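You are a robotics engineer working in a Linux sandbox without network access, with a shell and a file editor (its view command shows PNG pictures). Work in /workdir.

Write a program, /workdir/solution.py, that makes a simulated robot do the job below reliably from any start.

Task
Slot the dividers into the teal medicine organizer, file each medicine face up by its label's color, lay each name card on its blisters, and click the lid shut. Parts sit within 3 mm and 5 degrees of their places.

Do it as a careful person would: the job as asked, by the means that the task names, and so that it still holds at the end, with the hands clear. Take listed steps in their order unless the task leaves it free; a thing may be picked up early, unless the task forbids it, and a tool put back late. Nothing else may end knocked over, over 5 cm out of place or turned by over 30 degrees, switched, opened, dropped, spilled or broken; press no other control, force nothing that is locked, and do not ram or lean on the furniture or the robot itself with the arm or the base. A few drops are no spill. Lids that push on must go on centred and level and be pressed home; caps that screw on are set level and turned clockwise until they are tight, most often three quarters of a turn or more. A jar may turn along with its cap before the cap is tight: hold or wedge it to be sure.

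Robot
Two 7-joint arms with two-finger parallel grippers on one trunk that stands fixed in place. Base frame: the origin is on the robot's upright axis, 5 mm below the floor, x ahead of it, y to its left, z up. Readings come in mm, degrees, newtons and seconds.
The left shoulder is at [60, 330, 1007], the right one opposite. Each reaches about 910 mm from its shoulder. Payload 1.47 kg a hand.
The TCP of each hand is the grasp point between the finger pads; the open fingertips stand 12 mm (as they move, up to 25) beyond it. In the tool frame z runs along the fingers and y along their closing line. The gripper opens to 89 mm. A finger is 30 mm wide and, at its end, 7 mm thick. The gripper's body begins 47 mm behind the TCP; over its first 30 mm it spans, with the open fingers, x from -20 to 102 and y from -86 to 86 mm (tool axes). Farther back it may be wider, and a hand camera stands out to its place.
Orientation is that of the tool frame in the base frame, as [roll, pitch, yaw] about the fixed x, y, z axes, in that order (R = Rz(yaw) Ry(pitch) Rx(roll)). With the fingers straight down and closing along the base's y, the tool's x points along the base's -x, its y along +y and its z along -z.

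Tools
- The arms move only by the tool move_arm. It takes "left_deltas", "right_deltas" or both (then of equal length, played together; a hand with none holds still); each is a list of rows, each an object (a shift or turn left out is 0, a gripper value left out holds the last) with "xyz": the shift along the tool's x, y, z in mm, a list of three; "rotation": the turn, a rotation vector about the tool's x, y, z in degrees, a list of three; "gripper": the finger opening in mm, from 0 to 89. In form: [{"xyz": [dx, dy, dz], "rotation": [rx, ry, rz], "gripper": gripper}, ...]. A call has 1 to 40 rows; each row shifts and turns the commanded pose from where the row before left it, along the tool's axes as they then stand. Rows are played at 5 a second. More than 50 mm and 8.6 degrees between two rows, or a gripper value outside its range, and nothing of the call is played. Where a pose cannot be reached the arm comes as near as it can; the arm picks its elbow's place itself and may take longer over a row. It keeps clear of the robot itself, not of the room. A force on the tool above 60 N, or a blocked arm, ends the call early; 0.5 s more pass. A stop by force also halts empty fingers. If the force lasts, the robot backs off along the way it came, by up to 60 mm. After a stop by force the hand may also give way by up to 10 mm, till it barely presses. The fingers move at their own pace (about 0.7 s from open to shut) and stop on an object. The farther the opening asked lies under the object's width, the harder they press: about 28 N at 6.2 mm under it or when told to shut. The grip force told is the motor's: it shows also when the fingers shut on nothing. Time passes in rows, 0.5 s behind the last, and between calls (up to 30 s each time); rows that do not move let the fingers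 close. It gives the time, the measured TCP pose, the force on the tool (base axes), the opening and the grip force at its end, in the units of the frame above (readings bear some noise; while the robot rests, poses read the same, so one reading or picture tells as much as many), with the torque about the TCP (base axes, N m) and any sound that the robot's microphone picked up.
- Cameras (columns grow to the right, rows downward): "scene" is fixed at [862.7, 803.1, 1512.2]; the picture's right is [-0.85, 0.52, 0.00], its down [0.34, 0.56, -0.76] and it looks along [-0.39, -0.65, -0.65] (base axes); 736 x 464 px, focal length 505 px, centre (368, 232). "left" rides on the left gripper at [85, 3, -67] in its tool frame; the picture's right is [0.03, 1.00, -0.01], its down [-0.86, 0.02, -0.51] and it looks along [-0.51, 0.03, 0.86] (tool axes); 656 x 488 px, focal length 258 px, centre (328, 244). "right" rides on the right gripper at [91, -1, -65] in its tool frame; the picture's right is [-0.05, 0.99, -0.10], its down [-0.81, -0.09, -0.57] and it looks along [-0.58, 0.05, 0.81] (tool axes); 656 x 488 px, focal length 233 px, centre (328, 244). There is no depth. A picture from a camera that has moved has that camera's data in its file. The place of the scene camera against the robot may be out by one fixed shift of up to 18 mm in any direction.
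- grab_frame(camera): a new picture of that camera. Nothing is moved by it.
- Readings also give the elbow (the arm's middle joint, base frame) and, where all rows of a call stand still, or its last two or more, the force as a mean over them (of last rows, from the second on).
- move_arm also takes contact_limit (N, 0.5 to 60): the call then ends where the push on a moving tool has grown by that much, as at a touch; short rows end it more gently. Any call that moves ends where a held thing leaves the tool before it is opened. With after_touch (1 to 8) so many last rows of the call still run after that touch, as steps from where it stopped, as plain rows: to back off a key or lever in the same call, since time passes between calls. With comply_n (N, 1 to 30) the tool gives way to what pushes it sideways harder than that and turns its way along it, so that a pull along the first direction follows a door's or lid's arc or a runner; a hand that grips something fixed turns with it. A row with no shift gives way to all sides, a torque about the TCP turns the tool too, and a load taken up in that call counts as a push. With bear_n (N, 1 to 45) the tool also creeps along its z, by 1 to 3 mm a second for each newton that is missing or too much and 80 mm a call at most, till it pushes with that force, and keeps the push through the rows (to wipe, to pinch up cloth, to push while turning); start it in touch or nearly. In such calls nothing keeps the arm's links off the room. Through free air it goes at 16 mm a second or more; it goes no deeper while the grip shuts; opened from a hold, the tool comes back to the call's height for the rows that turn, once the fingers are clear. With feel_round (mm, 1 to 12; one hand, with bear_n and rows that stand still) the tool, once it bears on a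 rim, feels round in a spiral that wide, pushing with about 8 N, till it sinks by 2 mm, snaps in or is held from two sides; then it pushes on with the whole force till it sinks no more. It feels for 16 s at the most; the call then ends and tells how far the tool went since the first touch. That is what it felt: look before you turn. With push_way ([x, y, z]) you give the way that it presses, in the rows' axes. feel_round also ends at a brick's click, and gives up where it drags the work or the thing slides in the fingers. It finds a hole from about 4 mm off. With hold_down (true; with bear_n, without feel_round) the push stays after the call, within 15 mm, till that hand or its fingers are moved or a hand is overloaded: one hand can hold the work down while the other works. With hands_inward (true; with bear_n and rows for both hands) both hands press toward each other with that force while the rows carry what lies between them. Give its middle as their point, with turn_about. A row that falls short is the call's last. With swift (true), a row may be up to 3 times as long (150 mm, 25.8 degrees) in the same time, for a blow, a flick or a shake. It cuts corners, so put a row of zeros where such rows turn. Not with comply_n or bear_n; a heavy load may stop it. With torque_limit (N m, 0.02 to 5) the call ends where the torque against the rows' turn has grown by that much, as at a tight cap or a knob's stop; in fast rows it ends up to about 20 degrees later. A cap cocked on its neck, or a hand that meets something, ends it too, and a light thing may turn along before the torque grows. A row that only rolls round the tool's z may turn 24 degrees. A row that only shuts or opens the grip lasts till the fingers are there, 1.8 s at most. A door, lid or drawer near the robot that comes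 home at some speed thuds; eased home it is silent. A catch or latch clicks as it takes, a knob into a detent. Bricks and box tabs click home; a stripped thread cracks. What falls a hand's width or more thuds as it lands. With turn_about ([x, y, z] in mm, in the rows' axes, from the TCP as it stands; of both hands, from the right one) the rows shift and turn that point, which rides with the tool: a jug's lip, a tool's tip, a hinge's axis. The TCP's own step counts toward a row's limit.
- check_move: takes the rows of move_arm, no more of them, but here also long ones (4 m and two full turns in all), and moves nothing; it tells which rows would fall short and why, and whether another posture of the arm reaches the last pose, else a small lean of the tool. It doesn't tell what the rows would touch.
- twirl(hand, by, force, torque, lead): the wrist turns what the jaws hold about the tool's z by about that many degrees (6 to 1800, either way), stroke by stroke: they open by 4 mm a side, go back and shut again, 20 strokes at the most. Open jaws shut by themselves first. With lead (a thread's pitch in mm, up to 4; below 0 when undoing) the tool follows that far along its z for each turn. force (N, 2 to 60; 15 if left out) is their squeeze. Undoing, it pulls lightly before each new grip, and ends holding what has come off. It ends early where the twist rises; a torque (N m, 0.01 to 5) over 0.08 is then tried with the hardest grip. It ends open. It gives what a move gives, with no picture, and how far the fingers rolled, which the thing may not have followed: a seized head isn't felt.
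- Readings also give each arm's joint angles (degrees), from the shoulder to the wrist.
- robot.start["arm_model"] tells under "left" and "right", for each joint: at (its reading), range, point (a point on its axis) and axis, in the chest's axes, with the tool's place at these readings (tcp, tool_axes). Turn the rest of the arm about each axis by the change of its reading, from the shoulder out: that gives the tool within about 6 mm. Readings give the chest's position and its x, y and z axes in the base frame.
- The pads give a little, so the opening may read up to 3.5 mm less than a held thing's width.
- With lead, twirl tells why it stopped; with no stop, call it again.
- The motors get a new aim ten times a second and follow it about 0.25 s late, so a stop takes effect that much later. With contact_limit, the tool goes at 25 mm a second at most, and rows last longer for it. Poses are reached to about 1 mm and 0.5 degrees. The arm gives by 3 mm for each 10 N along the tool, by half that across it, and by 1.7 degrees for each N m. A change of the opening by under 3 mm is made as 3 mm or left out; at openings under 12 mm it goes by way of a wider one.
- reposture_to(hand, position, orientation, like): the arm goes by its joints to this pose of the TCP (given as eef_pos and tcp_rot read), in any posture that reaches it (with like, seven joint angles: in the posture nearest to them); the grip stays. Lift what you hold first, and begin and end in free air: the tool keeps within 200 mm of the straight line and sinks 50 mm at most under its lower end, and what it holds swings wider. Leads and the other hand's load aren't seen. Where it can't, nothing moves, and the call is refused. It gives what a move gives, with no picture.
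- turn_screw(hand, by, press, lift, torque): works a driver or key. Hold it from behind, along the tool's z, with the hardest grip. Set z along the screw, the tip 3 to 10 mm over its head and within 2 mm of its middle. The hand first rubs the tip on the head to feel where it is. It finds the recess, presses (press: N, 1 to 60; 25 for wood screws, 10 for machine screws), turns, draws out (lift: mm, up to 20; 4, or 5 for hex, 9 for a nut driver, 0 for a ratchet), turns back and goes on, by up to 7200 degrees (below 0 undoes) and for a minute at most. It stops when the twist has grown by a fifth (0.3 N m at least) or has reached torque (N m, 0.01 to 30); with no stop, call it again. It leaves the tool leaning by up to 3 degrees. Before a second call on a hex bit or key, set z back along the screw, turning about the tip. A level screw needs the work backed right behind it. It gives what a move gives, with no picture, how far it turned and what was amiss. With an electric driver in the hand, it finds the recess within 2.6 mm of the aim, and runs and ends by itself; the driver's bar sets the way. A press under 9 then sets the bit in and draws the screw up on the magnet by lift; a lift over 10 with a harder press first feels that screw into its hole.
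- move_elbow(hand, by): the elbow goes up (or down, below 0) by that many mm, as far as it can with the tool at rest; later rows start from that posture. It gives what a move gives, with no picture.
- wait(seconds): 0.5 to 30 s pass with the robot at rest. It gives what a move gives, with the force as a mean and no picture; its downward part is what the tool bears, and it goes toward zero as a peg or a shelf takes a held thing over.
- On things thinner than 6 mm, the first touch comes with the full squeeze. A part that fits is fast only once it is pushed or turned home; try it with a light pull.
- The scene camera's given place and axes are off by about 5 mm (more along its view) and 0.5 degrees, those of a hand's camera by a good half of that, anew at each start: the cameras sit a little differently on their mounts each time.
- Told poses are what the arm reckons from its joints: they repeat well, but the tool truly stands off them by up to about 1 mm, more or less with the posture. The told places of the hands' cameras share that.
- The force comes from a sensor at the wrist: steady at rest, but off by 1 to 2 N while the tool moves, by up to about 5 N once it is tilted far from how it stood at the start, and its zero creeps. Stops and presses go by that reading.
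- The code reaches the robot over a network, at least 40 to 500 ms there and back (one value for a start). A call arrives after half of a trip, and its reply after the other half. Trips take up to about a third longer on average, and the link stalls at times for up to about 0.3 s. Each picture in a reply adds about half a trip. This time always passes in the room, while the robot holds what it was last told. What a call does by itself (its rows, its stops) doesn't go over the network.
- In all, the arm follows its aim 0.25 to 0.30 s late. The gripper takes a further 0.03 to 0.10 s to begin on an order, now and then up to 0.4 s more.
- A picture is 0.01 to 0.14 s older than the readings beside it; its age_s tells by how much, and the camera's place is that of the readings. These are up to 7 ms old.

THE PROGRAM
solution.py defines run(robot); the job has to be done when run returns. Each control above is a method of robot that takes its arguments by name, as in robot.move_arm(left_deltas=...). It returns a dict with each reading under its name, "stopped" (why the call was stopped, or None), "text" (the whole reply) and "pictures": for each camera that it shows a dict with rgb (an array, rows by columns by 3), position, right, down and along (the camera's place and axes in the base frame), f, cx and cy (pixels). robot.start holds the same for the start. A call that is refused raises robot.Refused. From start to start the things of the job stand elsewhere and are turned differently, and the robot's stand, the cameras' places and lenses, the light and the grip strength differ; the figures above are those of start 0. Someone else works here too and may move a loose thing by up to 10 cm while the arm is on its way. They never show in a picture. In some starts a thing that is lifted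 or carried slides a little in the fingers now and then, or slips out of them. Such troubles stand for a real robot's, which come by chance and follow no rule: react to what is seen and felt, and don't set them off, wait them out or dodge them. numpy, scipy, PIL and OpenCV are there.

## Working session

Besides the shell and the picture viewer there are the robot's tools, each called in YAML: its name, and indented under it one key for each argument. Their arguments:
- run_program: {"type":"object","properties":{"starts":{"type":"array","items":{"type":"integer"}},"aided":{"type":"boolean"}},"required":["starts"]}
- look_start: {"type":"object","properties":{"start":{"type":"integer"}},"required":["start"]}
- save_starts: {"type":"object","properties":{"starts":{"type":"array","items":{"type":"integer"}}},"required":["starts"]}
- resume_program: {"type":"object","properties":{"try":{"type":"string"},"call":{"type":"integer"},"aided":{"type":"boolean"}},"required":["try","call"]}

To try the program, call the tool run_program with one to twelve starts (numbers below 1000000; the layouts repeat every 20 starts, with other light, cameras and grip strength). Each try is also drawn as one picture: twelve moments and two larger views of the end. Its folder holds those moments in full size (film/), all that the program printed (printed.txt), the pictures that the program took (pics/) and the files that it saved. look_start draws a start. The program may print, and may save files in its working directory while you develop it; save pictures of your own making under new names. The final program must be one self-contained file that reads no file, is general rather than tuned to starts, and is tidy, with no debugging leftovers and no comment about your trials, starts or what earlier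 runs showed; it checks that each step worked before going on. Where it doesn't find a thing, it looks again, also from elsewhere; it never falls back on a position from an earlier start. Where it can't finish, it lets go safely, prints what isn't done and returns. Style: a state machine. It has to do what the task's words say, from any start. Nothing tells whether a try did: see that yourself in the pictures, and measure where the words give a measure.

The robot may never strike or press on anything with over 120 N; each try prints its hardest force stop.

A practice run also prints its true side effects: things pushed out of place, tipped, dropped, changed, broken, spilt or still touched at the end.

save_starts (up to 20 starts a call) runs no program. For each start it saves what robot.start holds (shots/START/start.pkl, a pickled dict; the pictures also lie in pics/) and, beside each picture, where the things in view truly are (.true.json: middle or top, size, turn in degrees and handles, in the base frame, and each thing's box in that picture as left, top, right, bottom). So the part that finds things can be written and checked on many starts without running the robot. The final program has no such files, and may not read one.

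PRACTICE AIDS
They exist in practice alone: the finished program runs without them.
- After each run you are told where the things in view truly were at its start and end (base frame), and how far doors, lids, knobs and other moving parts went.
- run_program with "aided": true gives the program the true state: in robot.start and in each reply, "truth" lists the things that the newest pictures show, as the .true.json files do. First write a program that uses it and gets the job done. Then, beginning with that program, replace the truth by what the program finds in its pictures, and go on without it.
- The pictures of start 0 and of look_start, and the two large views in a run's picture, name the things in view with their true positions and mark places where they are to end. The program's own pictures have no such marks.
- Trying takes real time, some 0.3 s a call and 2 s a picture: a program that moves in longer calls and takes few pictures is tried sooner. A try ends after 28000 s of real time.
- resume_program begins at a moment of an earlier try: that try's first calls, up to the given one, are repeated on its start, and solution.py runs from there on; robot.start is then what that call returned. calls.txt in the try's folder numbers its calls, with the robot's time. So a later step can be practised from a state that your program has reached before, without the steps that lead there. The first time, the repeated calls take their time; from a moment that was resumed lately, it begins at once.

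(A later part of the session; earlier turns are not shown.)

run_program:
  starts: [420,421,422,423,424,425,426,427,428,429]
  aided: true

```text
start 420: the program ran to its end; ended at 196 s after 107 calls; force stops 0; side effects: none; picture: runs/032_start420/film.png
truly, at the start (base frame, mm): teal medicine organizer middle [544.0, 198.0, 846.0], turned -99.0 degrees; white divider middle [505.0, 38.0, 843.0], turned 126.0 degrees; white divider middle [534.0, -9.0, 848.0], turned 126.0 degrees; white divider middle [553.0, -35.0, 848.0], turned 126.0 degrees; white divider middle [571.0, -61.0, 848.0], turned 126.0 degrees; cold and cough carton middle [491.0, 491.0, 837.0], turned 44.0 degrees; antacid tub middle [550.0, 478.0, 841.0], turned -92.0 degrees; lip gel pot middle [611.0, 391.0, 837.0], turned -134.0 degrees; blue blister bundle middle [461.0, 562.0, 836.0], turned 87.0 degrees; cramp relief card middle [665.0, -131.0, 841.0], turned -92.0 degrees; green blister bundle middle [556.0, 554.0, 836.0], turned -50.0 degrees; gas relief card middle [672.0, 27.0, 841.0], turned -92.0 degrees; pink blister bundle middle [499.0, 379.0, 836.0], turned 179.0 degrees; allergy relief card middle [669.0, -52.0, 841.0], turned -92.0 degrees; divider holder middle [543.0, -22.0, 833.0], turned -54.0 degrees; teal medicine organizer lid middle [664.0, 179.0, 936.0], turned to 122.0 degrees (shut 0.0, open 122.0)
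truly, at the end (base frame, mm): teal medicine organizer middle [542.0, 201.0, 846.0], turned -99.0 degrees; white divider middle [585.0, 232.0, 847.0], turned 80.0 degrees; white divider middle [573.0, 157.0, 847.0], turned 81.0 degrees; white divider middle [513.0, 244.0, 847.0], turned -100.0 degrees; white divider middle [500.0, 170.0, 847.0], turned -99.0 degrees; cold and cough carton middle [491.0, 491.0, 837.0], turned 44.0 degrees; antacid tub middle [550.0, 478.0, 841.0], turned -92.0 degrees; lip gel pot middle [611.0, 391.0, 837.0], turned -134.0 degrees; blue blister bundle middle [461.0, 562.0, 836.0], turned 87.0 degrees; cramp relief card middle [665.0, -131.0, 841.0], turned -92.0 degrees; green blister bundle middle [556.0, 554.0, 836.0], turned -50.0 degrees; gas relief card middle [672.0, 27.0, 841.0], turned -92.0 degrees; pink blister bundle middle [499.0, 379.0, 836.0], turned 179.0 degrees; allergy relief card middle [669.0, -52.0, 841.0], turned -92.0 degrees
truly, parts that move: teal medicine organizer lid turns from 0 (shut) to 122 (open) degrees: 122 at the start, 122 to 122 on the way, 122 at the end; scale tare button slides from 0 (shut) to 2 (open) mm: -0 at the start, -0 to -0 on the way, -0 at the end; left drawer slides from 0 (shut) to 340 (open) mm: 0 at the start, 0 to 0 on the way, 0 at the end
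106 Not done: red carton, purple tub, yellow pot, blue blister bundle, green blister bundle, p
END n4 whd 1.0 whd 0.9 whd 0.7 yaw 1 tilt 0

start 421: the program ran to its end; ended at 503 s after 228 calls; force stops 0; side effects: none; picture: runs/032_start421/film.png
truly, at the start (base frame, mm): teal medicine organizer middle [537.0, 139.0, 850.0], turned -90.0 degrees; white divider middle [496.0, -84.0, 852.0], turned 93.0 degrees; white divider middle [498.0, -116.0, 852.0], turned 93.0 degrees; white divider middle [499.0, -148.0, 852.0], turned 93.0 degrees; white divider middle [501.0, -180.0, 852.0], turned 93.0 degrees; cold and cough carton middle [600.0, 419.0, 841.0], turned 138.0 degrees; antacid tub middle [446.0, 296.0, 845.0], turned -154.0 degrees; lip gel pot middle [495.0, 454.0, 841.0], turned 22.0 degrees; blue blister bundle middle [546.0, 498.0, 839.0], turned -180.0 degrees; cramp relief card middle [615.0, -231.0, 844.0], turned -102.0 degrees; green blister bundle middle [436.0, 406.0, 839.0], turned -87.0 degrees; gas relief card middle [650.0, -62.0, 844.0], turned -102.0 degrees; pink blister bundle middle [590.0, 348.0, 839.0], turned -177.0 degrees; allergy relief card middle [633.0, -146.0, 844.0], turned -102.0 degrees; divider holder middle [498.0, -132.0, 836.0], turned -87.0 degrees; teal medicine organizer lid middle [658.0, 140.0, 940.0], turned to 122.0 degrees (shut 0.0, open 122.0)
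truly, at the end (base frame, mm): teal medicine organizer middle [586.0, 129.0, 850.0], turned -87.0 degrees; white divider middle [548.0, 165.0, 851.0], turned 93.0 degrees; white divider middle [625.0, 94.0, 851.0], turned 93.0 degrees; white divider middle [552.0, 90.0, 851.0], turned 93.0 degrees; white divider middle [621.0, 169.0, 851.0], turned 93.0 degrees; cold and cough carton middle [600.0, 419.0, 841.0], turned 138.0 degrees; antacid tub middle [446.0, 296.0, 845.0], turned -154.0 degrees; lip gel pot middle [495.0, 454.0, 841.0], turned 22.0 degrees; blue blister bundle middle [546.0, 498.0, 839.0], turned -180.0 degrees; cramp relief card middle [615.0, -231.0, 844.0], turned -102.0 degrees; green blister bundle middle [436.0, 406.0, 839.0], turned -87.0 degrees; gas relief card middle [650.0, -62.0, 844.0], turned -102.0 degrees; pink blister bundle middle [590.0, 348.0, 839.0], turned -177.0 degrees; allergy relief card middle [633.0, -146.0, 844.0], turned -102.0 degrees
truly, parts that move: teal medicine organizer lid turns from 0 (shut) to 122 (open) degrees: 122 at the start, 122 to 122 on the way, 122 at the end; scale tare button slides from 0 (shut) to 2 (open) mm: -0 at the start, -0 to -0 on the way, -0 at the end; thermometer key slides from 0 (shut) to 2 (open) mm: -0 at the start, -0 to -0 on the way, -0 at the end; print key slides from 0 (shut) to 2 (open) mm: -0 at the start, -0 to -0 on the way, -0 at the end; next name key slides from 0 (shut) to 2 (open) mm: -0 at the start, -0 to -0 on the way, -0 at the end
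36 grasp: the white divider slipped out of the fingers
70 grasp: the white divider slipped out of the fingers
106 carry: the white divider slipped out of the fingers
227 Not done: red carton, purple tub, yellow pot, blue blister bundle, green blister bundle, p
END n4 whd 0.7 whd 0.6 whd 0.4 yaw 0 tilt 0

start 422: the program ran to its end; ended at 566 s after 254 calls; force stops 0; side effects: none; picture: runs/032_start422/film.png
truly, at the start (base frame, mm): teal medicine organizer middle [475.0, 122.0, 842.0], turned -83.0 degrees; white divider middle [462.0, -45.0, 844.0], turned 89.0 degrees; white divider middle [461.0, -77.0, 844.0], turned 89.0 degrees; white divider middle [461.0, -109.0, 844.0], turned 89.0 degrees; white divider middle [464.0, -163.0, 839.0], turned 93.0 degrees; cold and cough carton middle [594.0, 310.0, 833.0], turned -50.0 degrees; antacid tub middle [524.0, 379.0, 837.0], turned -127.0 degrees; lip gel pot middle [431.0, 325.0, 833.0], turned -109.0 degrees; blue blister bundle middle [449.0, 452.0, 831.0], turned -35.0 degrees; cramp relief card middle [601.0, -146.0, 835.0], turned -90.0 degrees; green blister bundle middle [655.0, 490.0, 831.0], turned 179.0 degrees; gas relief card middle [601.0, 13.0, 835.0], turned -90.0 degrees; pink blister bundle middle [509.0, 286.0, 831.0], turned 46.0 degrees; allergy relief card middle [601.0, -67.0, 835.0], turned -90.0 degrees; divider holder middle [461.0, -93.0, 828.0], turned -91.0 degrees; card rest middle [601.0, -67.0, 827.0], turned -90.0 degrees
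truly, at the end (base frame, mm): teal medicine organizer middle [475.0, 125.0, 842.0], turned -83.0 degrees; white divider middle [434.0, 158.0, 843.0], turned 97.0 degrees; white divider middle [443.0, 83.0, 843.0], turned 97.0 degrees; white divider middle [507.0, 166.0, 843.0], turned 97.0 degrees; white divider middle [516.0, 92.0, 843.0], turned 97.0 degrees; cold and cough carton middle [594.0, 310.0, 833.0], turned -50.0 degrees; antacid tub middle [524.0, 379.0, 837.0], turned -127.0 degrees; lip gel pot middle [431.0, 325.0, 833.0], turned -109.0 degrees; blue blister bundle middle [449.0, 452.0, 831.0], turned -35.0 degrees; cramp relief card middle [601.0, -146.0, 835.0], turned -90.0 degrees; green blister bundle middle [655.0, 490.0, 831.0], turned 179.0 degrees; gas relief card middle [601.0, 13.0, 835.0], turned -90.0 degrees; pink blister bundle middle [509.0, 286.0, 831.0], turned 46.0 degrees; allergy relief card middle [601.0, -67.0, 835.0], turned -90.0 degrees; softgel blister middle [572.0, -505.0, 824.0], turned -98.0 degrees; softgel blister middle [638.0, -458.0, 824.0], turned -93.0 degrees
truly, parts that move: teal medicine organizer lid turns from 0 (shut) to 122 (open) degrees: 122 at the start, 122 to 122 on the way, 122 at the end; scale tare button slides from 0 (shut) to 2 (open) mm: -0 at the start, -0 to -0 on the way, -0 at the end; thermometer key slides from 0 (shut) to 1 (open) mm: -0 at the start, -0 to -0 on the way, -0 at the end; next name key slides from 0 (shut) to 2 (open) mm: -0 at the start, -0 to -0 on the way, -0 at the end; print key slides from 0 (shut) to 2 (open) mm: -0 at the start, -0 to -0 on the way, -0 at the end; printer power key slides from 0 (shut) to 2 (open) mm: -0 at the start, -0 to -0 on the way, -0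 at the end; left drawer slides from 0 (shut) to 340 (open) mm: 0 at the start, 0 to 0 on the way, 0 at the end
54 grasp: the white divider slipped out of the fingers
118 grasp: the white divider slipped out of the fingers
151 approach: the white divider is not where it was
185 grasp: the white divider slipped out of the fingers
253 Not done: red carton, purple tub, yellow pot, blue blister bundle, green blister bundle, p
END n4 whd 1.0 whd 0.7 whd 0.5 yaw 0 tilt 0

start 423: the program ran to its end; ended at 665 s after 279 calls; force stops 0; side effects: none; picture: runs/032_start423/film.png
truly, at the start (base frame, mm): teal medicine organizer middle [493.0, 166.0, 837.0], turned -80.0 degrees; white divider middle [440.0, -35.0, 839.0], turned 88.0 degrees; white divider middle [439.0, -67.0, 839.0], turned 88.0 degrees; white divider middle [437.0, -98.0, 839.0], turned 88.0 degrees; white divider middle [436.0, -130.0, 839.0], turned 88.0 degrees; cold and cough carton middle [569.0, 515.0, 828.0], turned -24.0 degrees; antacid tub middle [398.0, 364.0, 832.0], turned 107.0 degrees; lip gel pot middle [486.0, 353.0, 828.0], turned 97.0 degrees; blue blister bundle middle [354.0, 464.0, 827.0], turned 91.0 degrees; cramp relief card middle [605.0, -210.0, 831.0], turned -62.0 degrees; green blister bundle middle [413.0, 502.0, 827.0], turned 74.0 degrees; gas relief card middle [524.0, -59.0, 831.0], turned -62.0 degrees; pink blister bundle middle [443.0, 419.0, 827.0], turned 22.0 degrees; allergy relief card middle [564.0, -134.0, 831.0], turned -62.0 degrees; teal medicine organizer lid middle [612.0, 188.0, 928.0], turned to 122.0 degrees (shut 0.0, open 122.0); divider holder middle [438.0, -82.0, 824.0], turned -92.0 degrees
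truly, at the end (base frame, mm): teal medicine organizer middle [495.0, 163.0, 837.0], turned -80.0 degrees; white divider middle [525.0, 207.0, 838.0], turned 100.0 degrees; white divider middle [538.0, 133.0, 838.0], turned 100.0 degrees; white divider middle [452.0, 193.0, 838.0], turned -80.0 degrees; white divider middle [466.0, 120.0, 838.0], turned 100.0 degrees; cold and cough carton middle [569.0, 515.0, 828.0], turned -24.0 degrees; antacid tub middle [398.0, 364.0, 832.0], turned 107.0 degrees; lip gel pot middle [486.0, 353.0, 828.0], turned 97.0 degrees; blue blister bundle middle [354.0, 464.0, 827.0], turned 91.0 degrees; cramp relief card middle [605.0, -210.0, 831.0], turned -62.0 degrees; green blister bundle middle [413.0, 502.0, 827.0], turned 74.0 degrees; gas relief card middle [526.0, -60.0, 831.0], turned -59.0 degrees; pink blister bundle middle [443.0, 419.0, 827.0], turned 22.0 degrees; allergy relief card middle [564.0, -134.0, 831.0], turned -62.0 degrees; sponge middle [644.0, 591.0, 833.0]
truly, parts that move: teal medicine organizer lid turns from 0 (shut) to 122 (open) degrees: 122 at the start, 122 to 122 on the way, 122 at the end; scale tare button slides from 0 (shut) to 2 (open) mm: -0 at the start, -0 to -0 on the way, -0 at the end; print key slides from 0 (shut) to 2 (open) mm: -0 at the start, -0 to -0 on the way, -0 at the end; next name key slides from 0 (shut) to 2 (open) mm: -0 at the start, -0 to -0 on the way, -0 at the end; printer power key slides from 0 (shut) to 2 (open) mm: -0 at the start, -0 to -0 on the way, -0 at the end; left drawer slides from 0 (shut) to 340 (open) mm: 0 at the start, 0 to 0 on the way, 0 at the end
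56 grasp: the white divider slipped out of the fingers
110 grasp: the white divider slipped out of the fingers
147 carry: the white divider slipped out of the fingers
187 hand_over: the white divider slipped out of the fingers
278 Not done: red carton, purple tub, yellow pot, blue blister bundle, green blister bundle, p
END n4 whd 1.2 whd 0.7 whd 0.4 yaw 0 tilt 0

start 424: the program ran to its end; ended at 1002 s after 385 calls; force stops 0; side effects: none; picture: runs/032_start424/film.png
truly, at the start (base frame, mm): teal medicine organizer middle [419.0, 71.0, 847.0], turned -91.0 degrees; white divider middle [368.0, -128.0, 844.0], turned 93.0 degrees; white divider middle [352.0, -179.0, 849.0], turned 96.0 degrees; white divider middle [356.0, -211.0, 849.0], turned 96.0 degrees; white divider middle [359.0, -243.0, 849.0], turned 96.0 degrees; cold and cough carton middle [566.0, 210.0, 838.0], turned -94.0 degrees; antacid tub middle [505.0, 416.0, 842.0], turned 99.0 degrees; lip gel pot middle [382.0, 253.0, 838.0], turned -84.0 degrees; blue blister bundle middle [437.0, 320.0, 837.0], turned 35.0 degrees; cramp relief card middle [446.0, -271.0, 841.0], turned -101.0 degrees; green blister bundle middle [533.0, 302.0, 837.0], turned -11.0 degrees; gas relief card middle [478.0, -104.0, 841.0], turned -101.0 degrees; pink blister bundle middle [443.0, 237.0, 837.0], turned -144.0 degrees; allergy relief card middle [462.0, -188.0, 841.0], turned -101.0 degrees; teal medicine organizer lid middle [539.0, 68.0, 938.0], turned to 122.0 degrees (shut 0.0, open 122.0); divider holder middle [354.0, -195.0, 834.0], turned -84.0 degrees
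truly, at the end (base frame, mm): teal medicine organizer middle [418.0, 71.0, 847.0], turned -92.0 degrees; white divider middle [457.0, 107.0, 848.0], turned -92.0 degrees; white divider middle [380.0, 35.0, 848.0], turned 88.0 degrees; white divider middle [383.0, 110.0, 848.0], turned 88.0 degrees; white divider middle [454.0, 32.0, 848.0], turned -92.0 degrees; cold and cough carton middle [566.0, 210.0, 838.0], turned -94.0 degrees; antacid tub middle [505.0, 416.0, 842.0], turned 99.0 degrees; lip gel pot middle [382.0, 253.0, 838.0], turned -84.0 degrees; blue blister bundle middle [437.0, 320.0, 837.0], turned 35.0 degrees; cramp relief card middle [446.0, -271.0, 841.0], turned -101.0 degrees; green blister bundle middle [533.0, 302.0, 837.0], turned -11.0 degrees; gas relief card middle [478.0, -104.0, 841.0], turned -101.0 degrees; pink blister bundle middle [443.0, 237.0, 837.0], turned -144.0 degrees; allergy relief card middle [462.0, -188.0, 841.0], turned -101.0 degrees; softgel blister middle [499.0, -567.0, 830.0], turned -20.0 degrees; digital thermometer middle [508.0, -391.0, 832.0], turned -59.0 degrees
truly, parts that move: teal medicine organizer lid turns from 0 (shut) to 122 (open) degrees: 122 at the start, 122 to 122 on the way, 122 at the end; scale tare button slides from 0 (shut) to 2 (open) mm: -0 at the start, -0 to -0 on the way, -0 at the end; next name key slides from 0 (shut) to 2 (open) mm: -0 at the start, -0 to -0 on the way, -0 at the end; printer power key slides from 0 (shut) to 2 (open) mm: -0 at the start, -0 to -0 on the way, -0 at the end; thermometer key slides from 0 (shut) to 1 (open) mm: -0 at the start, -0 to -0 on the way, -0 at the end; print key slides from 0 (shut) to 2 (open) mm: -0 at the start, -0 to -0 on the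 way, -0 at the end; left drawer slides from 0 (shut) to 340 (open) mm: 0 at the start, 0 to 0 on the way, 0 at the end
38 carry: the white divider slipped out of the fingers
102 hand_over: the white divider slipped out of the fingers
173 hand_over: the white divider slipped out of the fingers
214 hand_over: the white divider slipped out of the fingers
278 grasp: the white divider slipped out of the fingers
384 Not done: red carton, purple tub, yellow pot, blue blister bundle, green blister bundle, p
END n4 whd 0.7 whd 0.6 whd 0.2 yaw 0 tilt 0

start 425: the program ran to its end; ended at 4012 s after 1599 calls; force stops 0; side effects: mc divider on the floor; picture: runs/032_start425/film.png
truly, at the start (base frame, mm): teal medicine organizer middle [507.0, 175.0, 842.0], turned -82.0 degrees; white divider middle [478.0, -54.0, 844.0], turned 94.0 degrees; white divider middle [480.0, -85.0, 844.0], turned 94.0 degrees; white divider middle [482.0, -117.0, 844.0], turned 94.0 degrees; white divider middle [484.0, -149.0, 844.0], turned 94.0 degrees; cold and cough carton middle [438.0, 459.0, 833.0], turned -49.0 degrees; antacid tub middle [533.0, 368.0, 837.0], turned 176.0 degrees; lip gel pot middle [372.0, 505.0, 833.0], turned -2.0 degrees; blue blister bundle middle [403.0, 330.0, 832.0], turned -157.0 degrees; cramp relief card middle [624.0, -125.0, 837.0], turned -95.0 degrees; green blister bundle middle [378.0, 404.0, 832.0], turned -145.0 degrees; gas relief card middle [638.0, 29.0, 837.0], turned -95.0 degrees; pink blister bundle middle [561.0, 585.0, 832.0], turned 152.0 degrees; allergy relief card middle [631.0, -48.0, 837.0], turned -95.0 degrees; divider holder middle [481.0, -101.0, 829.0], turned -86.0 degrees; teal medicine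 organizer lid middle [627.0, 192.0, 933.0], turned to 122.0 degrees (shut 0.0, open 122.0)
truly, at the end (base frame, mm): teal medicine organizer middle [508.0, 175.0, 842.0], turned -82.0 degrees; white divider middle [136.0, -277.0, 2.0], turned -121.0 degrees; white divider middle [550.0, 143.0, 843.0], turned 98.0 degrees; white divider middle [477.0, 132.0, 843.0], turned 98.0 degrees; white divider middle [466.0, 207.0, 843.0], turned 98.0 degrees; cold and cough carton middle [438.0, 459.0, 833.0], turned -49.0 degrees; antacid tub middle [533.0, 368.0, 837.0], turned 176.0 degrees; lip gel pot middle [372.0, 505.0, 833.0], turned -2.0 degrees; blue blister bundle middle [403.0, 330.0, 832.0], turned -157.0 degrees; cramp relief card middle [624.0, -125.0, 837.0], turned -95.0 degrees; green blister bundle middle [378.0, 404.0, 832.0], turned -145.0 degrees; gas relief card middle [638.0, 29.0, 837.0], turned -95.0 degrees; pink blister bundle middle [561.0, 585.0, 832.0], turned 152.0 degrees; allergy relief card middle [631.0, -48.0, 837.0], turned -95.0 degrees; sponge middle [646.0, 668.0, 838.0]
truly, parts that move: teal medicine organizer lid turns from 0 (shut) to 122 (open) degrees: 122 at the start, 122 to 122 on the way, 122 at the end; scale tare button slides from 0 (shut) to 2 (open) mm: -0 at the start, -0 to -0 on the way, -0 at the end; thermometer key slides from 0 (shut) to 1 (open) mm: -0 at the start, -0 to -0 on the way, -0 at the end; print key slides from 0 (shut) to 2 (open) mm: -0 at the start, -0 to -0 on the way, -0 at the end
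36 grasp: the white divider slipped out of the fingers
128 hand_over: the hand met something on its way to the white divider
227 hand_over: the hand met something on its way to the white divider
330 hand_over: the hand met something on its way to the white divider
444 hand_over: the hand met something on its way to the white divider
543 hand_over: the hand met something on its way to the white divider
641 hand_over: the hand met something on its way to the white divider
745 hand_over: the hand met something on its way to the white divider
842 hand_over: the hand met something on its way to the white divider
944 hand_over: the hand met something on its way to the white divider
1041 hand_over: the hand met something on its way to the white divider
1142 hand_over: the hand met something on its way to the white divider
1243 hand_over: the hand met something on its way to the white divider
1341 hand_over: the hand met something on its way to the white divider
1466 carry: the white divider slipped out of the fingers
1598 Not done: white divider, red carton, purple tub, yellow pot, blue blister bundle, green bl
END n3 whd 1.0 whd 0.7 whd 0.2 yaw 0 tilt 0

start 426: the program ran to its end; ended at 2012 s after 836 calls; force stops 0; side effects: none; picture: runs/032_start426/film.png
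truly, at the start (base frame, mm): teal medicine organizer middle [554.0, 30.0, 843.0], turned -100.0 degrees; white divider middle [487.0, -170.0, 845.0], turned 88.0 degrees; white divider middle [486.0, -202.0, 845.0], turned 88.0 degrees; white divider middle [485.0, -234.0, 845.0], turned 88.0 degrees; white divider middle [484.0, -266.0, 845.0], turned 88.0 degrees; cold and cough carton middle [572.0, 197.0, 834.0], turned 70.0 degrees; antacid tub middle [713.0, 251.0, 838.0], turned 80.0 degrees; lip gel pot middle [650.0, 194.0, 834.0], turned 10.0 degrees; blue blister bundle middle [529.0, 330.0, 833.0], turned -127.0 degrees; cramp relief card middle [574.0, -330.0, 838.0], turned -103.0 degrees; green blister bundle middle [633.0, 415.0, 833.0], turned -158.0 degrees; gas relief card middle [608.0, -181.0, 838.0], turned -103.0 degrees; pink blister bundle middle [648.0, 275.0, 833.0], turned -34.0 degrees; allergy relief card middle [591.0, -256.0, 838.0], turned -103.0 degrees; teal medicine organizer lid middle [673.0, 9.0, 933.0], turned to 122.0 degrees (shut 0.0, open 122.0); softgel blister middle [665.0, -595.0, 826.0], turned -78.0 degrees
truly, at the end (base frame, mm): teal medicine organizer middle [559.0, 34.0, 843.0], turned -99.0 degrees; white divider middle [529.0, 77.0, 844.0], turned 81.0 degrees; white divider middle [518.0, 2.0, 844.0], turned 80.0 degrees; white divider middle [485.0, -234.0, 845.0], turned 88.0 degrees; white divider middle [484.0, -266.0, 845.0], turned 88.0 degrees; cold and cough carton middle [572.0, 197.0, 834.0], turned 70.0 degrees; antacid tub middle [713.0, 251.0, 838.0], turned 80.0 degrees; lip gel pot middle [650.0, 194.0, 834.0], turned 10.0 degrees; blue blister bundle middle [529.0, 330.0, 833.0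], turned -127.0 degrees; cramp relief card middle [574.0, -330.0, 838.0], turned -103.0 degrees; green blister bundle middle [633.0, 415.0, 833.0], turned -158.0 degrees; gas relief card middle [608.0, -181.0, 838.0], turned -103.0 degrees; pink blister bundle middle [648.0, 275.0, 833.0], turned -34.0 degrees; allergy relief card middle [591.0, -256.0, 838.0], turned -103.0 degrees; softgel blister middle [665.0, -595.0, 826.0], turned -78.0 degrees
truly, parts that move: teal medicine organizer lid turns from 0 (shut) to 122 (open) degrees: 122 at the start, 122 to 122 on the way, 122 at the end; scale tare button slides from 0 (shut) to 2 (open) mm: -0 at the start, -0 to -0 on the way, -0 at the end; printer power key slides from 0 (shut) to 2 (open) mm: -0 at the start, -0 to -0 on the way, -0 at the end; next name key slides from 0 (shut) to 2 (open) mm: -0 at the start, -0 to -0 on the way, -0 at the end; print key slides from 0 (shut) to 2 (open) mm: -0 at the start, -0 to -0 on the way, -0 at the end; left drawer slides from 0 (shut) to 340 (open) mm: 0 at the start, 0 to 0 on the way, 0 at the end
37 carry: the white divider slipped out of the fingers
69 approach: the white divider is not where it was
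111 grasp: the fingers missed the white divider
144 approach: the white divider is not where it was
175 approach: the white divider is not where it was
215 approach: the white divider is not where it was
248 approach: the white divider is not where it was
281 approach: the white divider is not where it was
319 grasp: the fingers missed the white divider
353 approach: the white divider is not where it was
392 approach: the white divider is not where it was
426 approach: the white divider is not where it was
458 approach: the white divider is not where it was
496 approach: the white divider is not where it was
532 approach: the white divider is not where it was
585 carry: the white divider slipped out of the fingers
626 grasp: the fingers missed the white divider
676 hand_over: the white divider slipped out of the fingers
739 grasp: the white divider slipped out of the fingers
777 carry: the white divider slipped out of the fingers
835 Not done: white divider, white divider, red carton, purple tub, yellow pot, blue blister b
END n4 whd 270.5 whd 238.6 whd 0.8 yaw 7 tilt 0

start 427: the program ran to its end; ended at 916 s after 386 calls; force stops 0; side effects: none; picture: runs/032_start427/film.png
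truly, at the start (base frame, mm): teal medicine organizer middle [371.0, -79.0, 840.0], turned -99.0 degrees; white divider middle [308.0, -257.0, 837.0], turned 99.0 degrees; white divider middle [331.0, -307.0, 842.0], turned 98.0 degrees; white divider middle [335.0, -338.0, 842.0], turned 98.0 degrees; white divider middle [340.0, -370.0, 842.0], turned 98.0 degrees; cold and cough carton middle [470.0, 172.0, 831.0], turned 124.0 degrees; antacid tub middle [522.0, 263.0, 835.0], turned 34.0 degrees; lip gel pot middle [463.0, 70.0, 831.0], turned -166.0 degrees; blue blister bundle middle [395.0, 158.0, 830.0], turned 138.0 degrees; cramp relief card middle [438.0, -450.0, 835.0], turned -99.0 degrees; green blister bundle middle [394.0, 255.0, 830.0], turned -25.0 degrees; gas relief card middle [465.0, -281.0, 835.0], turned -99.0 degrees; pink blister bundle middle [360.0, 97.0, 830.0], turned -54.0 degrees; allergy relief card middle [451.0, -366.0, 835.0], turned -99.0 degrees; teal medicine organizer lid middle [491.0, -97.0, 931.0], turned to 122.0 degrees (shut 0.0, open 122.0); divider holder middle [333.0, -323.0, 827.0], turned -82.0 degrees
truly, at the end (base frame, mm): teal medicine organizer middle [361.0, -81.0, 840.0], turned -97.0 degrees; white divider middle [403.0, -48.0, 841.0], turned -97.0 degrees; white divider middle [393.0, -123.0, 841.0], turned -97.0 degrees; white divider middle [330.0, -39.0, 841.0], turned 83.0 degrees; white divider middle [321.0, -114.0, 841.0], turned 83.0 degrees; cold and cough carton middle [470.0, 172.0, 831.0], turned 124.0 degrees; antacid tub middle [522.0, 263.0, 835.0], turned 34.0 degrees; lip gel pot middle [463.0, 70.0, 831.0], turned -166.0 degrees; blue blister bundle middle [395.0, 158.0, 830.0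], turned 138.0 degrees; cramp relief card middle [438.0, -450.0, 835.0], turned -99.0 degrees; green blister bundle middle [394.0, 255.0, 830.0], turned -25.0 degrees; gas relief card middle [465.0, -281.0, 835.0], turned -99.0 degrees; pink blister bundle middle [360.0, 97.0, 830.0], turned -54.0 degrees; allergy relief card middle [451.0, -366.0, 835.0], turned -99.0 degrees; digital thermometer middle [486.0, -514.0, 825.0], turned -99.0 degrees; thermometer key middle [494.0, -468.0, 831.0], slid to -0.0 (shut 0.0, open 2.0)
truly, parts that move: teal medicine organizer lid turns from 0 (shut) to 122 (open) degrees: 122 at the start, 122 to 122 on the way, 122 at the end; scale tare button slides from 0 (shut) to 2 (open) mm: -0 at the start, -0 to -0 on the way, -0 at the end; thermometer key slides from 0 (shut) to 2 (open) mm: -0 at the start, -0 to -0 on the way, -0 at the end; printer power key slides from 0 (shut) to 2 (open) mm: -0 at the start, -0 to -0 on the way, -0 at the end; next name key slides from 0 (shut) to 2 (open) mm: -0 at the start, -0 to -0 on the way, -0 at the end; print key slides from 0 (shut) to 2 (open) mm: -0 at the start, -0 to -0 on the way, -0 at the end; left drawer slides from 0 (shut) to 340 (open) mm: 0 at the start, 0 to 0 on the way, 0 at the end
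55 carry: the white divider slipped out of the fingers
93 hand_over: the white divider slipped out of the fingers
218 carry: the white divider slipped out of the fingers
251 grasp: the hand met something on its way to the white divider
289 grasp: the hand met something on its way to the white divider
385 Not done: red carton, purple tub, yellow pot, blue blister bundle, green blister bundle, p
END n4 whd 0.5 whd 0.5 whd 0.4 yaw 0 tilt 0

start 428: the program ran to its end; ended at 2964 s after 1081 calls; force stops 0; side effects: none; picture: runs/032_start428/film.png
truly, at the start (base frame, mm): teal medicine organizer middle [475.0, 32.0, 845.0], turned -87.0 degrees; white divider middle [402.0, -124.0, 847.0], turned 95.0 degrees; white divider middle [405.0, -155.0, 847.0], turned 95.0 degrees; white divider middle [407.0, -187.0, 847.0], turned 95.0 degrees; white divider middle [404.0, -237.0, 842.0], turned 94.0 degrees; cold and cough carton middle [444.0, 213.0, 836.0], turned -169.0 degrees; antacid tub middle [374.0, 282.0, 840.0], turned 11.0 degrees; lip gel pot middle [530.0, 372.0, 836.0], turned 127.0 degrees; blue blister bundle middle [470.0, 322.0, 834.0], turned -76.0 degrees; cramp relief card middle [555.0, -295.0, 839.0], turned -85.0 degrees; green blister bundle middle [547.0, 205.0, 834.0], turned 146.0 degrees; gas relief card middle [539.0, -124.0, 839.0], turned -85.0 degrees; pink blister bundle middle [397.0, 386.0, 834.0], turned 164.0 degrees; allergy relief card middle [547.0, -209.0, 839.0], turned -85.0 degrees; divider holder middle [406.0, -171.0, 831.0], turned -85.0 degrees; teal medicine organizer lid middle [595.0, 37.0, 935.0], turned to 122.0 degrees (shut 0.0, open 122.0)
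truly, at the end (base frame, mm): teal medicine organizer middle [476.0, 28.0, 845.0], turned -86.0 degrees; white divider middle [438.0, 64.0, 846.0], turned 94.0 degrees; white divider middle [515.0, -7.0, 846.0], turned -86.0 degrees; white divider middle [511.0, 68.0, 846.0], turned 94.0 degrees; white divider middle [442.0, -11.0, 846.0], turned -87.0 degrees; cold and cough carton middle [444.0, 213.0, 836.0], turned -169.0 degrees; antacid tub middle [374.0, 282.0, 840.0], turned 11.0 degrees; lip gel pot middle [530.0, 372.0, 836.0], turned 127.0 degrees; blue blister bundle middle [470.0, 322.0, 834.0], turned -76.0 degrees; cramp relief card middle [555.0, -295.0, 839.0], turned -85.0 degrees; green blister bundle middle [547.0, 205.0, 834.0], turned 146.0 degrees; gas relief card middle [539.0, -124.0, 839.0], turned -85.0 degrees; pink blister bundle middle [397.0, 386.0, 834.0], turned 164.0 degrees; allergy relief card middle [547.0, -209.0, 839.0], turned -85.0 degrees; sponge middle [597.0, 529.0, 840.0]; softgel blister middle [629.0, -577.0, 827.0], turned -53.0 degrees
truly, parts that move: teal medicine organizer lid turns from 0 (shut) to 122 (open) degrees: 122 at the start, 122 to 122 on the way, 122 at the end; scale tare button slides from 0 (shut) to 2 (open) mm: -0 at the start, -0 to -0 on the way, -0 at the end; print key slides from 0 (shut) to 2 (open) mm: -0 at the start, -0 to -0 on the way, -0 at the end; next name key slides from 0 (shut) to 2 (open) mm: -0 at the start, -0 to -0 on the way, -0 at the end; left drawer slides from 0 (shut) to 340 (open) mm: 0 at the start, 0 to 0 on the way, 0 at the end
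37 carry: the white divider slipped out of the fingers
120 grasp: the hand met something on its way to the white divider
206 grasp: the hand met something on its way to the white divider
293 carry: the white divider slipped out of the fingers
384 hand_over: the white divider slipped out of the fingers
474 hand_over: the white divider slipped out of the fingers
572 hand_over: the white divider slipped out of the fingers
656 grasp: the hand met something on its way to the white divider
801 choose: no white divider is seen where a hand can take it
838 grasp: the fingers missed the white divider
875 grasp: the fingers missed the white divider
912 grasp: the white divider slipped out of the fingers
951 grasp: the fingers missed the white divider
991 grasp: the fingers missed the white divider
1020 approach: the left hand fell short
1080 Not done: red carton, purple tub, yellow pot, blue blister bundle, green blister bundle, p
END n4 whd 1.2 whd 1.2 whd 0.7 yaw 1 tilt 0

start 429: the program ran to its end; ended at 451 s after 197 calls; force stops 0; side effects: none; picture: runs/032_start429/film.png
truly, at the start (base frame, mm): teal medicine organizer middle [430.0, -10.0, 844.0], turned -87.0 degrees; white divider middle [384.0, -173.0, 846.0], turned 98.0 degrees; white divider middle [389.0, -205.0, 846.0], turned 98.0 degrees; white divider middle [393.0, -236.0, 846.0], turned 98.0 degrees; white divider middle [398.0, -268.0, 846.0], turned 98.0 degrees; cold and cough carton middle [477.0, 166.0, 835.0], turned -10.0 degrees; antacid tub middle [376.0, 195.0, 839.0], turned -144.0 degrees; lip gel pot middle [362.0, 307.0, 835.0], turned -78.0 degrees; blue blister bundle middle [551.0, 355.0, 834.0], turned 73.0 degrees; cramp relief card middle [529.0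, -345.0, 838.0], turned -85.0 degrees; green blister bundle middle [376.0, 373.0, 834.0], turned -109.0 degrees; gas relief card middle [516.0, -192.0, 838.0], turned -85.0 degrees; pink blister bundle middle [474.0, 242.0, 834.0], turned 90.0 degrees; allergy relief card middle [523.0, -268.0, 838.0], turned -85.0 degrees; divider holder middle [391.0, -221.0, 831.0], turned -82.0 degrees; teal medicine organizer lid middle [551.0, -5.0, 934.0], turned to 122.0 degrees (shut 0.0, open 122.0)
truly, at the end (base frame, mm): teal medicine organizer middle [430.0, -10.0, 844.0], turned -88.0 degrees; white divider middle [469.0, -47.0, 845.0], turned -88.0 degrees; white divider middle [466.0, 28.0, 845.0], turned -88.0 degrees; white divider middle [393.0, 26.0, 845.0], turned 92.0 degrees; white divider middle [395.0, -49.0, 845.0], turned 92.0 degrees; cold and cough carton middle [477.0, 166.0, 835.0], turned -10.0 degrees; antacid tub middle [376.0, 195.0, 839.0], turned -144.0 degrees; lip gel pot middle [362.0, 307.0, 835.0], turned -78.0 degrees; blue blister bundle middle [551.0, 355.0, 834.0], turned 73.0 degrees; cramp relief card middle [529.0, -345.0, 838.0], turned -85.0 degrees; green blister bundle middle [376.0, 373.0, 834.0], turned -109.0 degrees; gas relief card middle [516.0, -192.0, 838.0], turned -85.0 degrees; pink blister bundle middle [474.0, 242.0, 834.0], turned 90.0 degrees; allergy relief card middle [523.0, -268.0, 838.0], turned -85.0 degrees; softgel blister middle [604.0, -606.0, 827.0], turned -33.0 degrees; softgel blister middle [626.0, -537.0, 827.0], turned -114.0 degrees
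truly, parts that move: teal medicine organizer lid turns from 0 (shut) to 122 (open) degrees: 122 at the start, 122 to 122 on the way, 122 at the end; scale tare button slides from 0 (shut) to 2 (open) mm: -0 at the start, -0 to -0 on the way, -0 at the end; print key slides from 0 (shut) to 2 (open) mm: -0 at the start, -0 to -0 on the way, -0 at the end; next name key slides from 0 (shut) to 2 (open) mm: -0 at the start, -0 to -0 on the way, -0 at the end; thermometer key slides from 0 (shut) to 2 (open) mm: -0 at the start, -0 to -0 on the way, -0 at the end
36 grasp: the white divider slipped out of the fingers
71 grasp: the white divider slipped out of the fingers
196 Not done: red carton, purple tub, yellow pot, blue blister bundle, green blister bundle, p
END n4 whd 1.0 whd 0.8 whd 0.6 yaw 0 tilt 0
```

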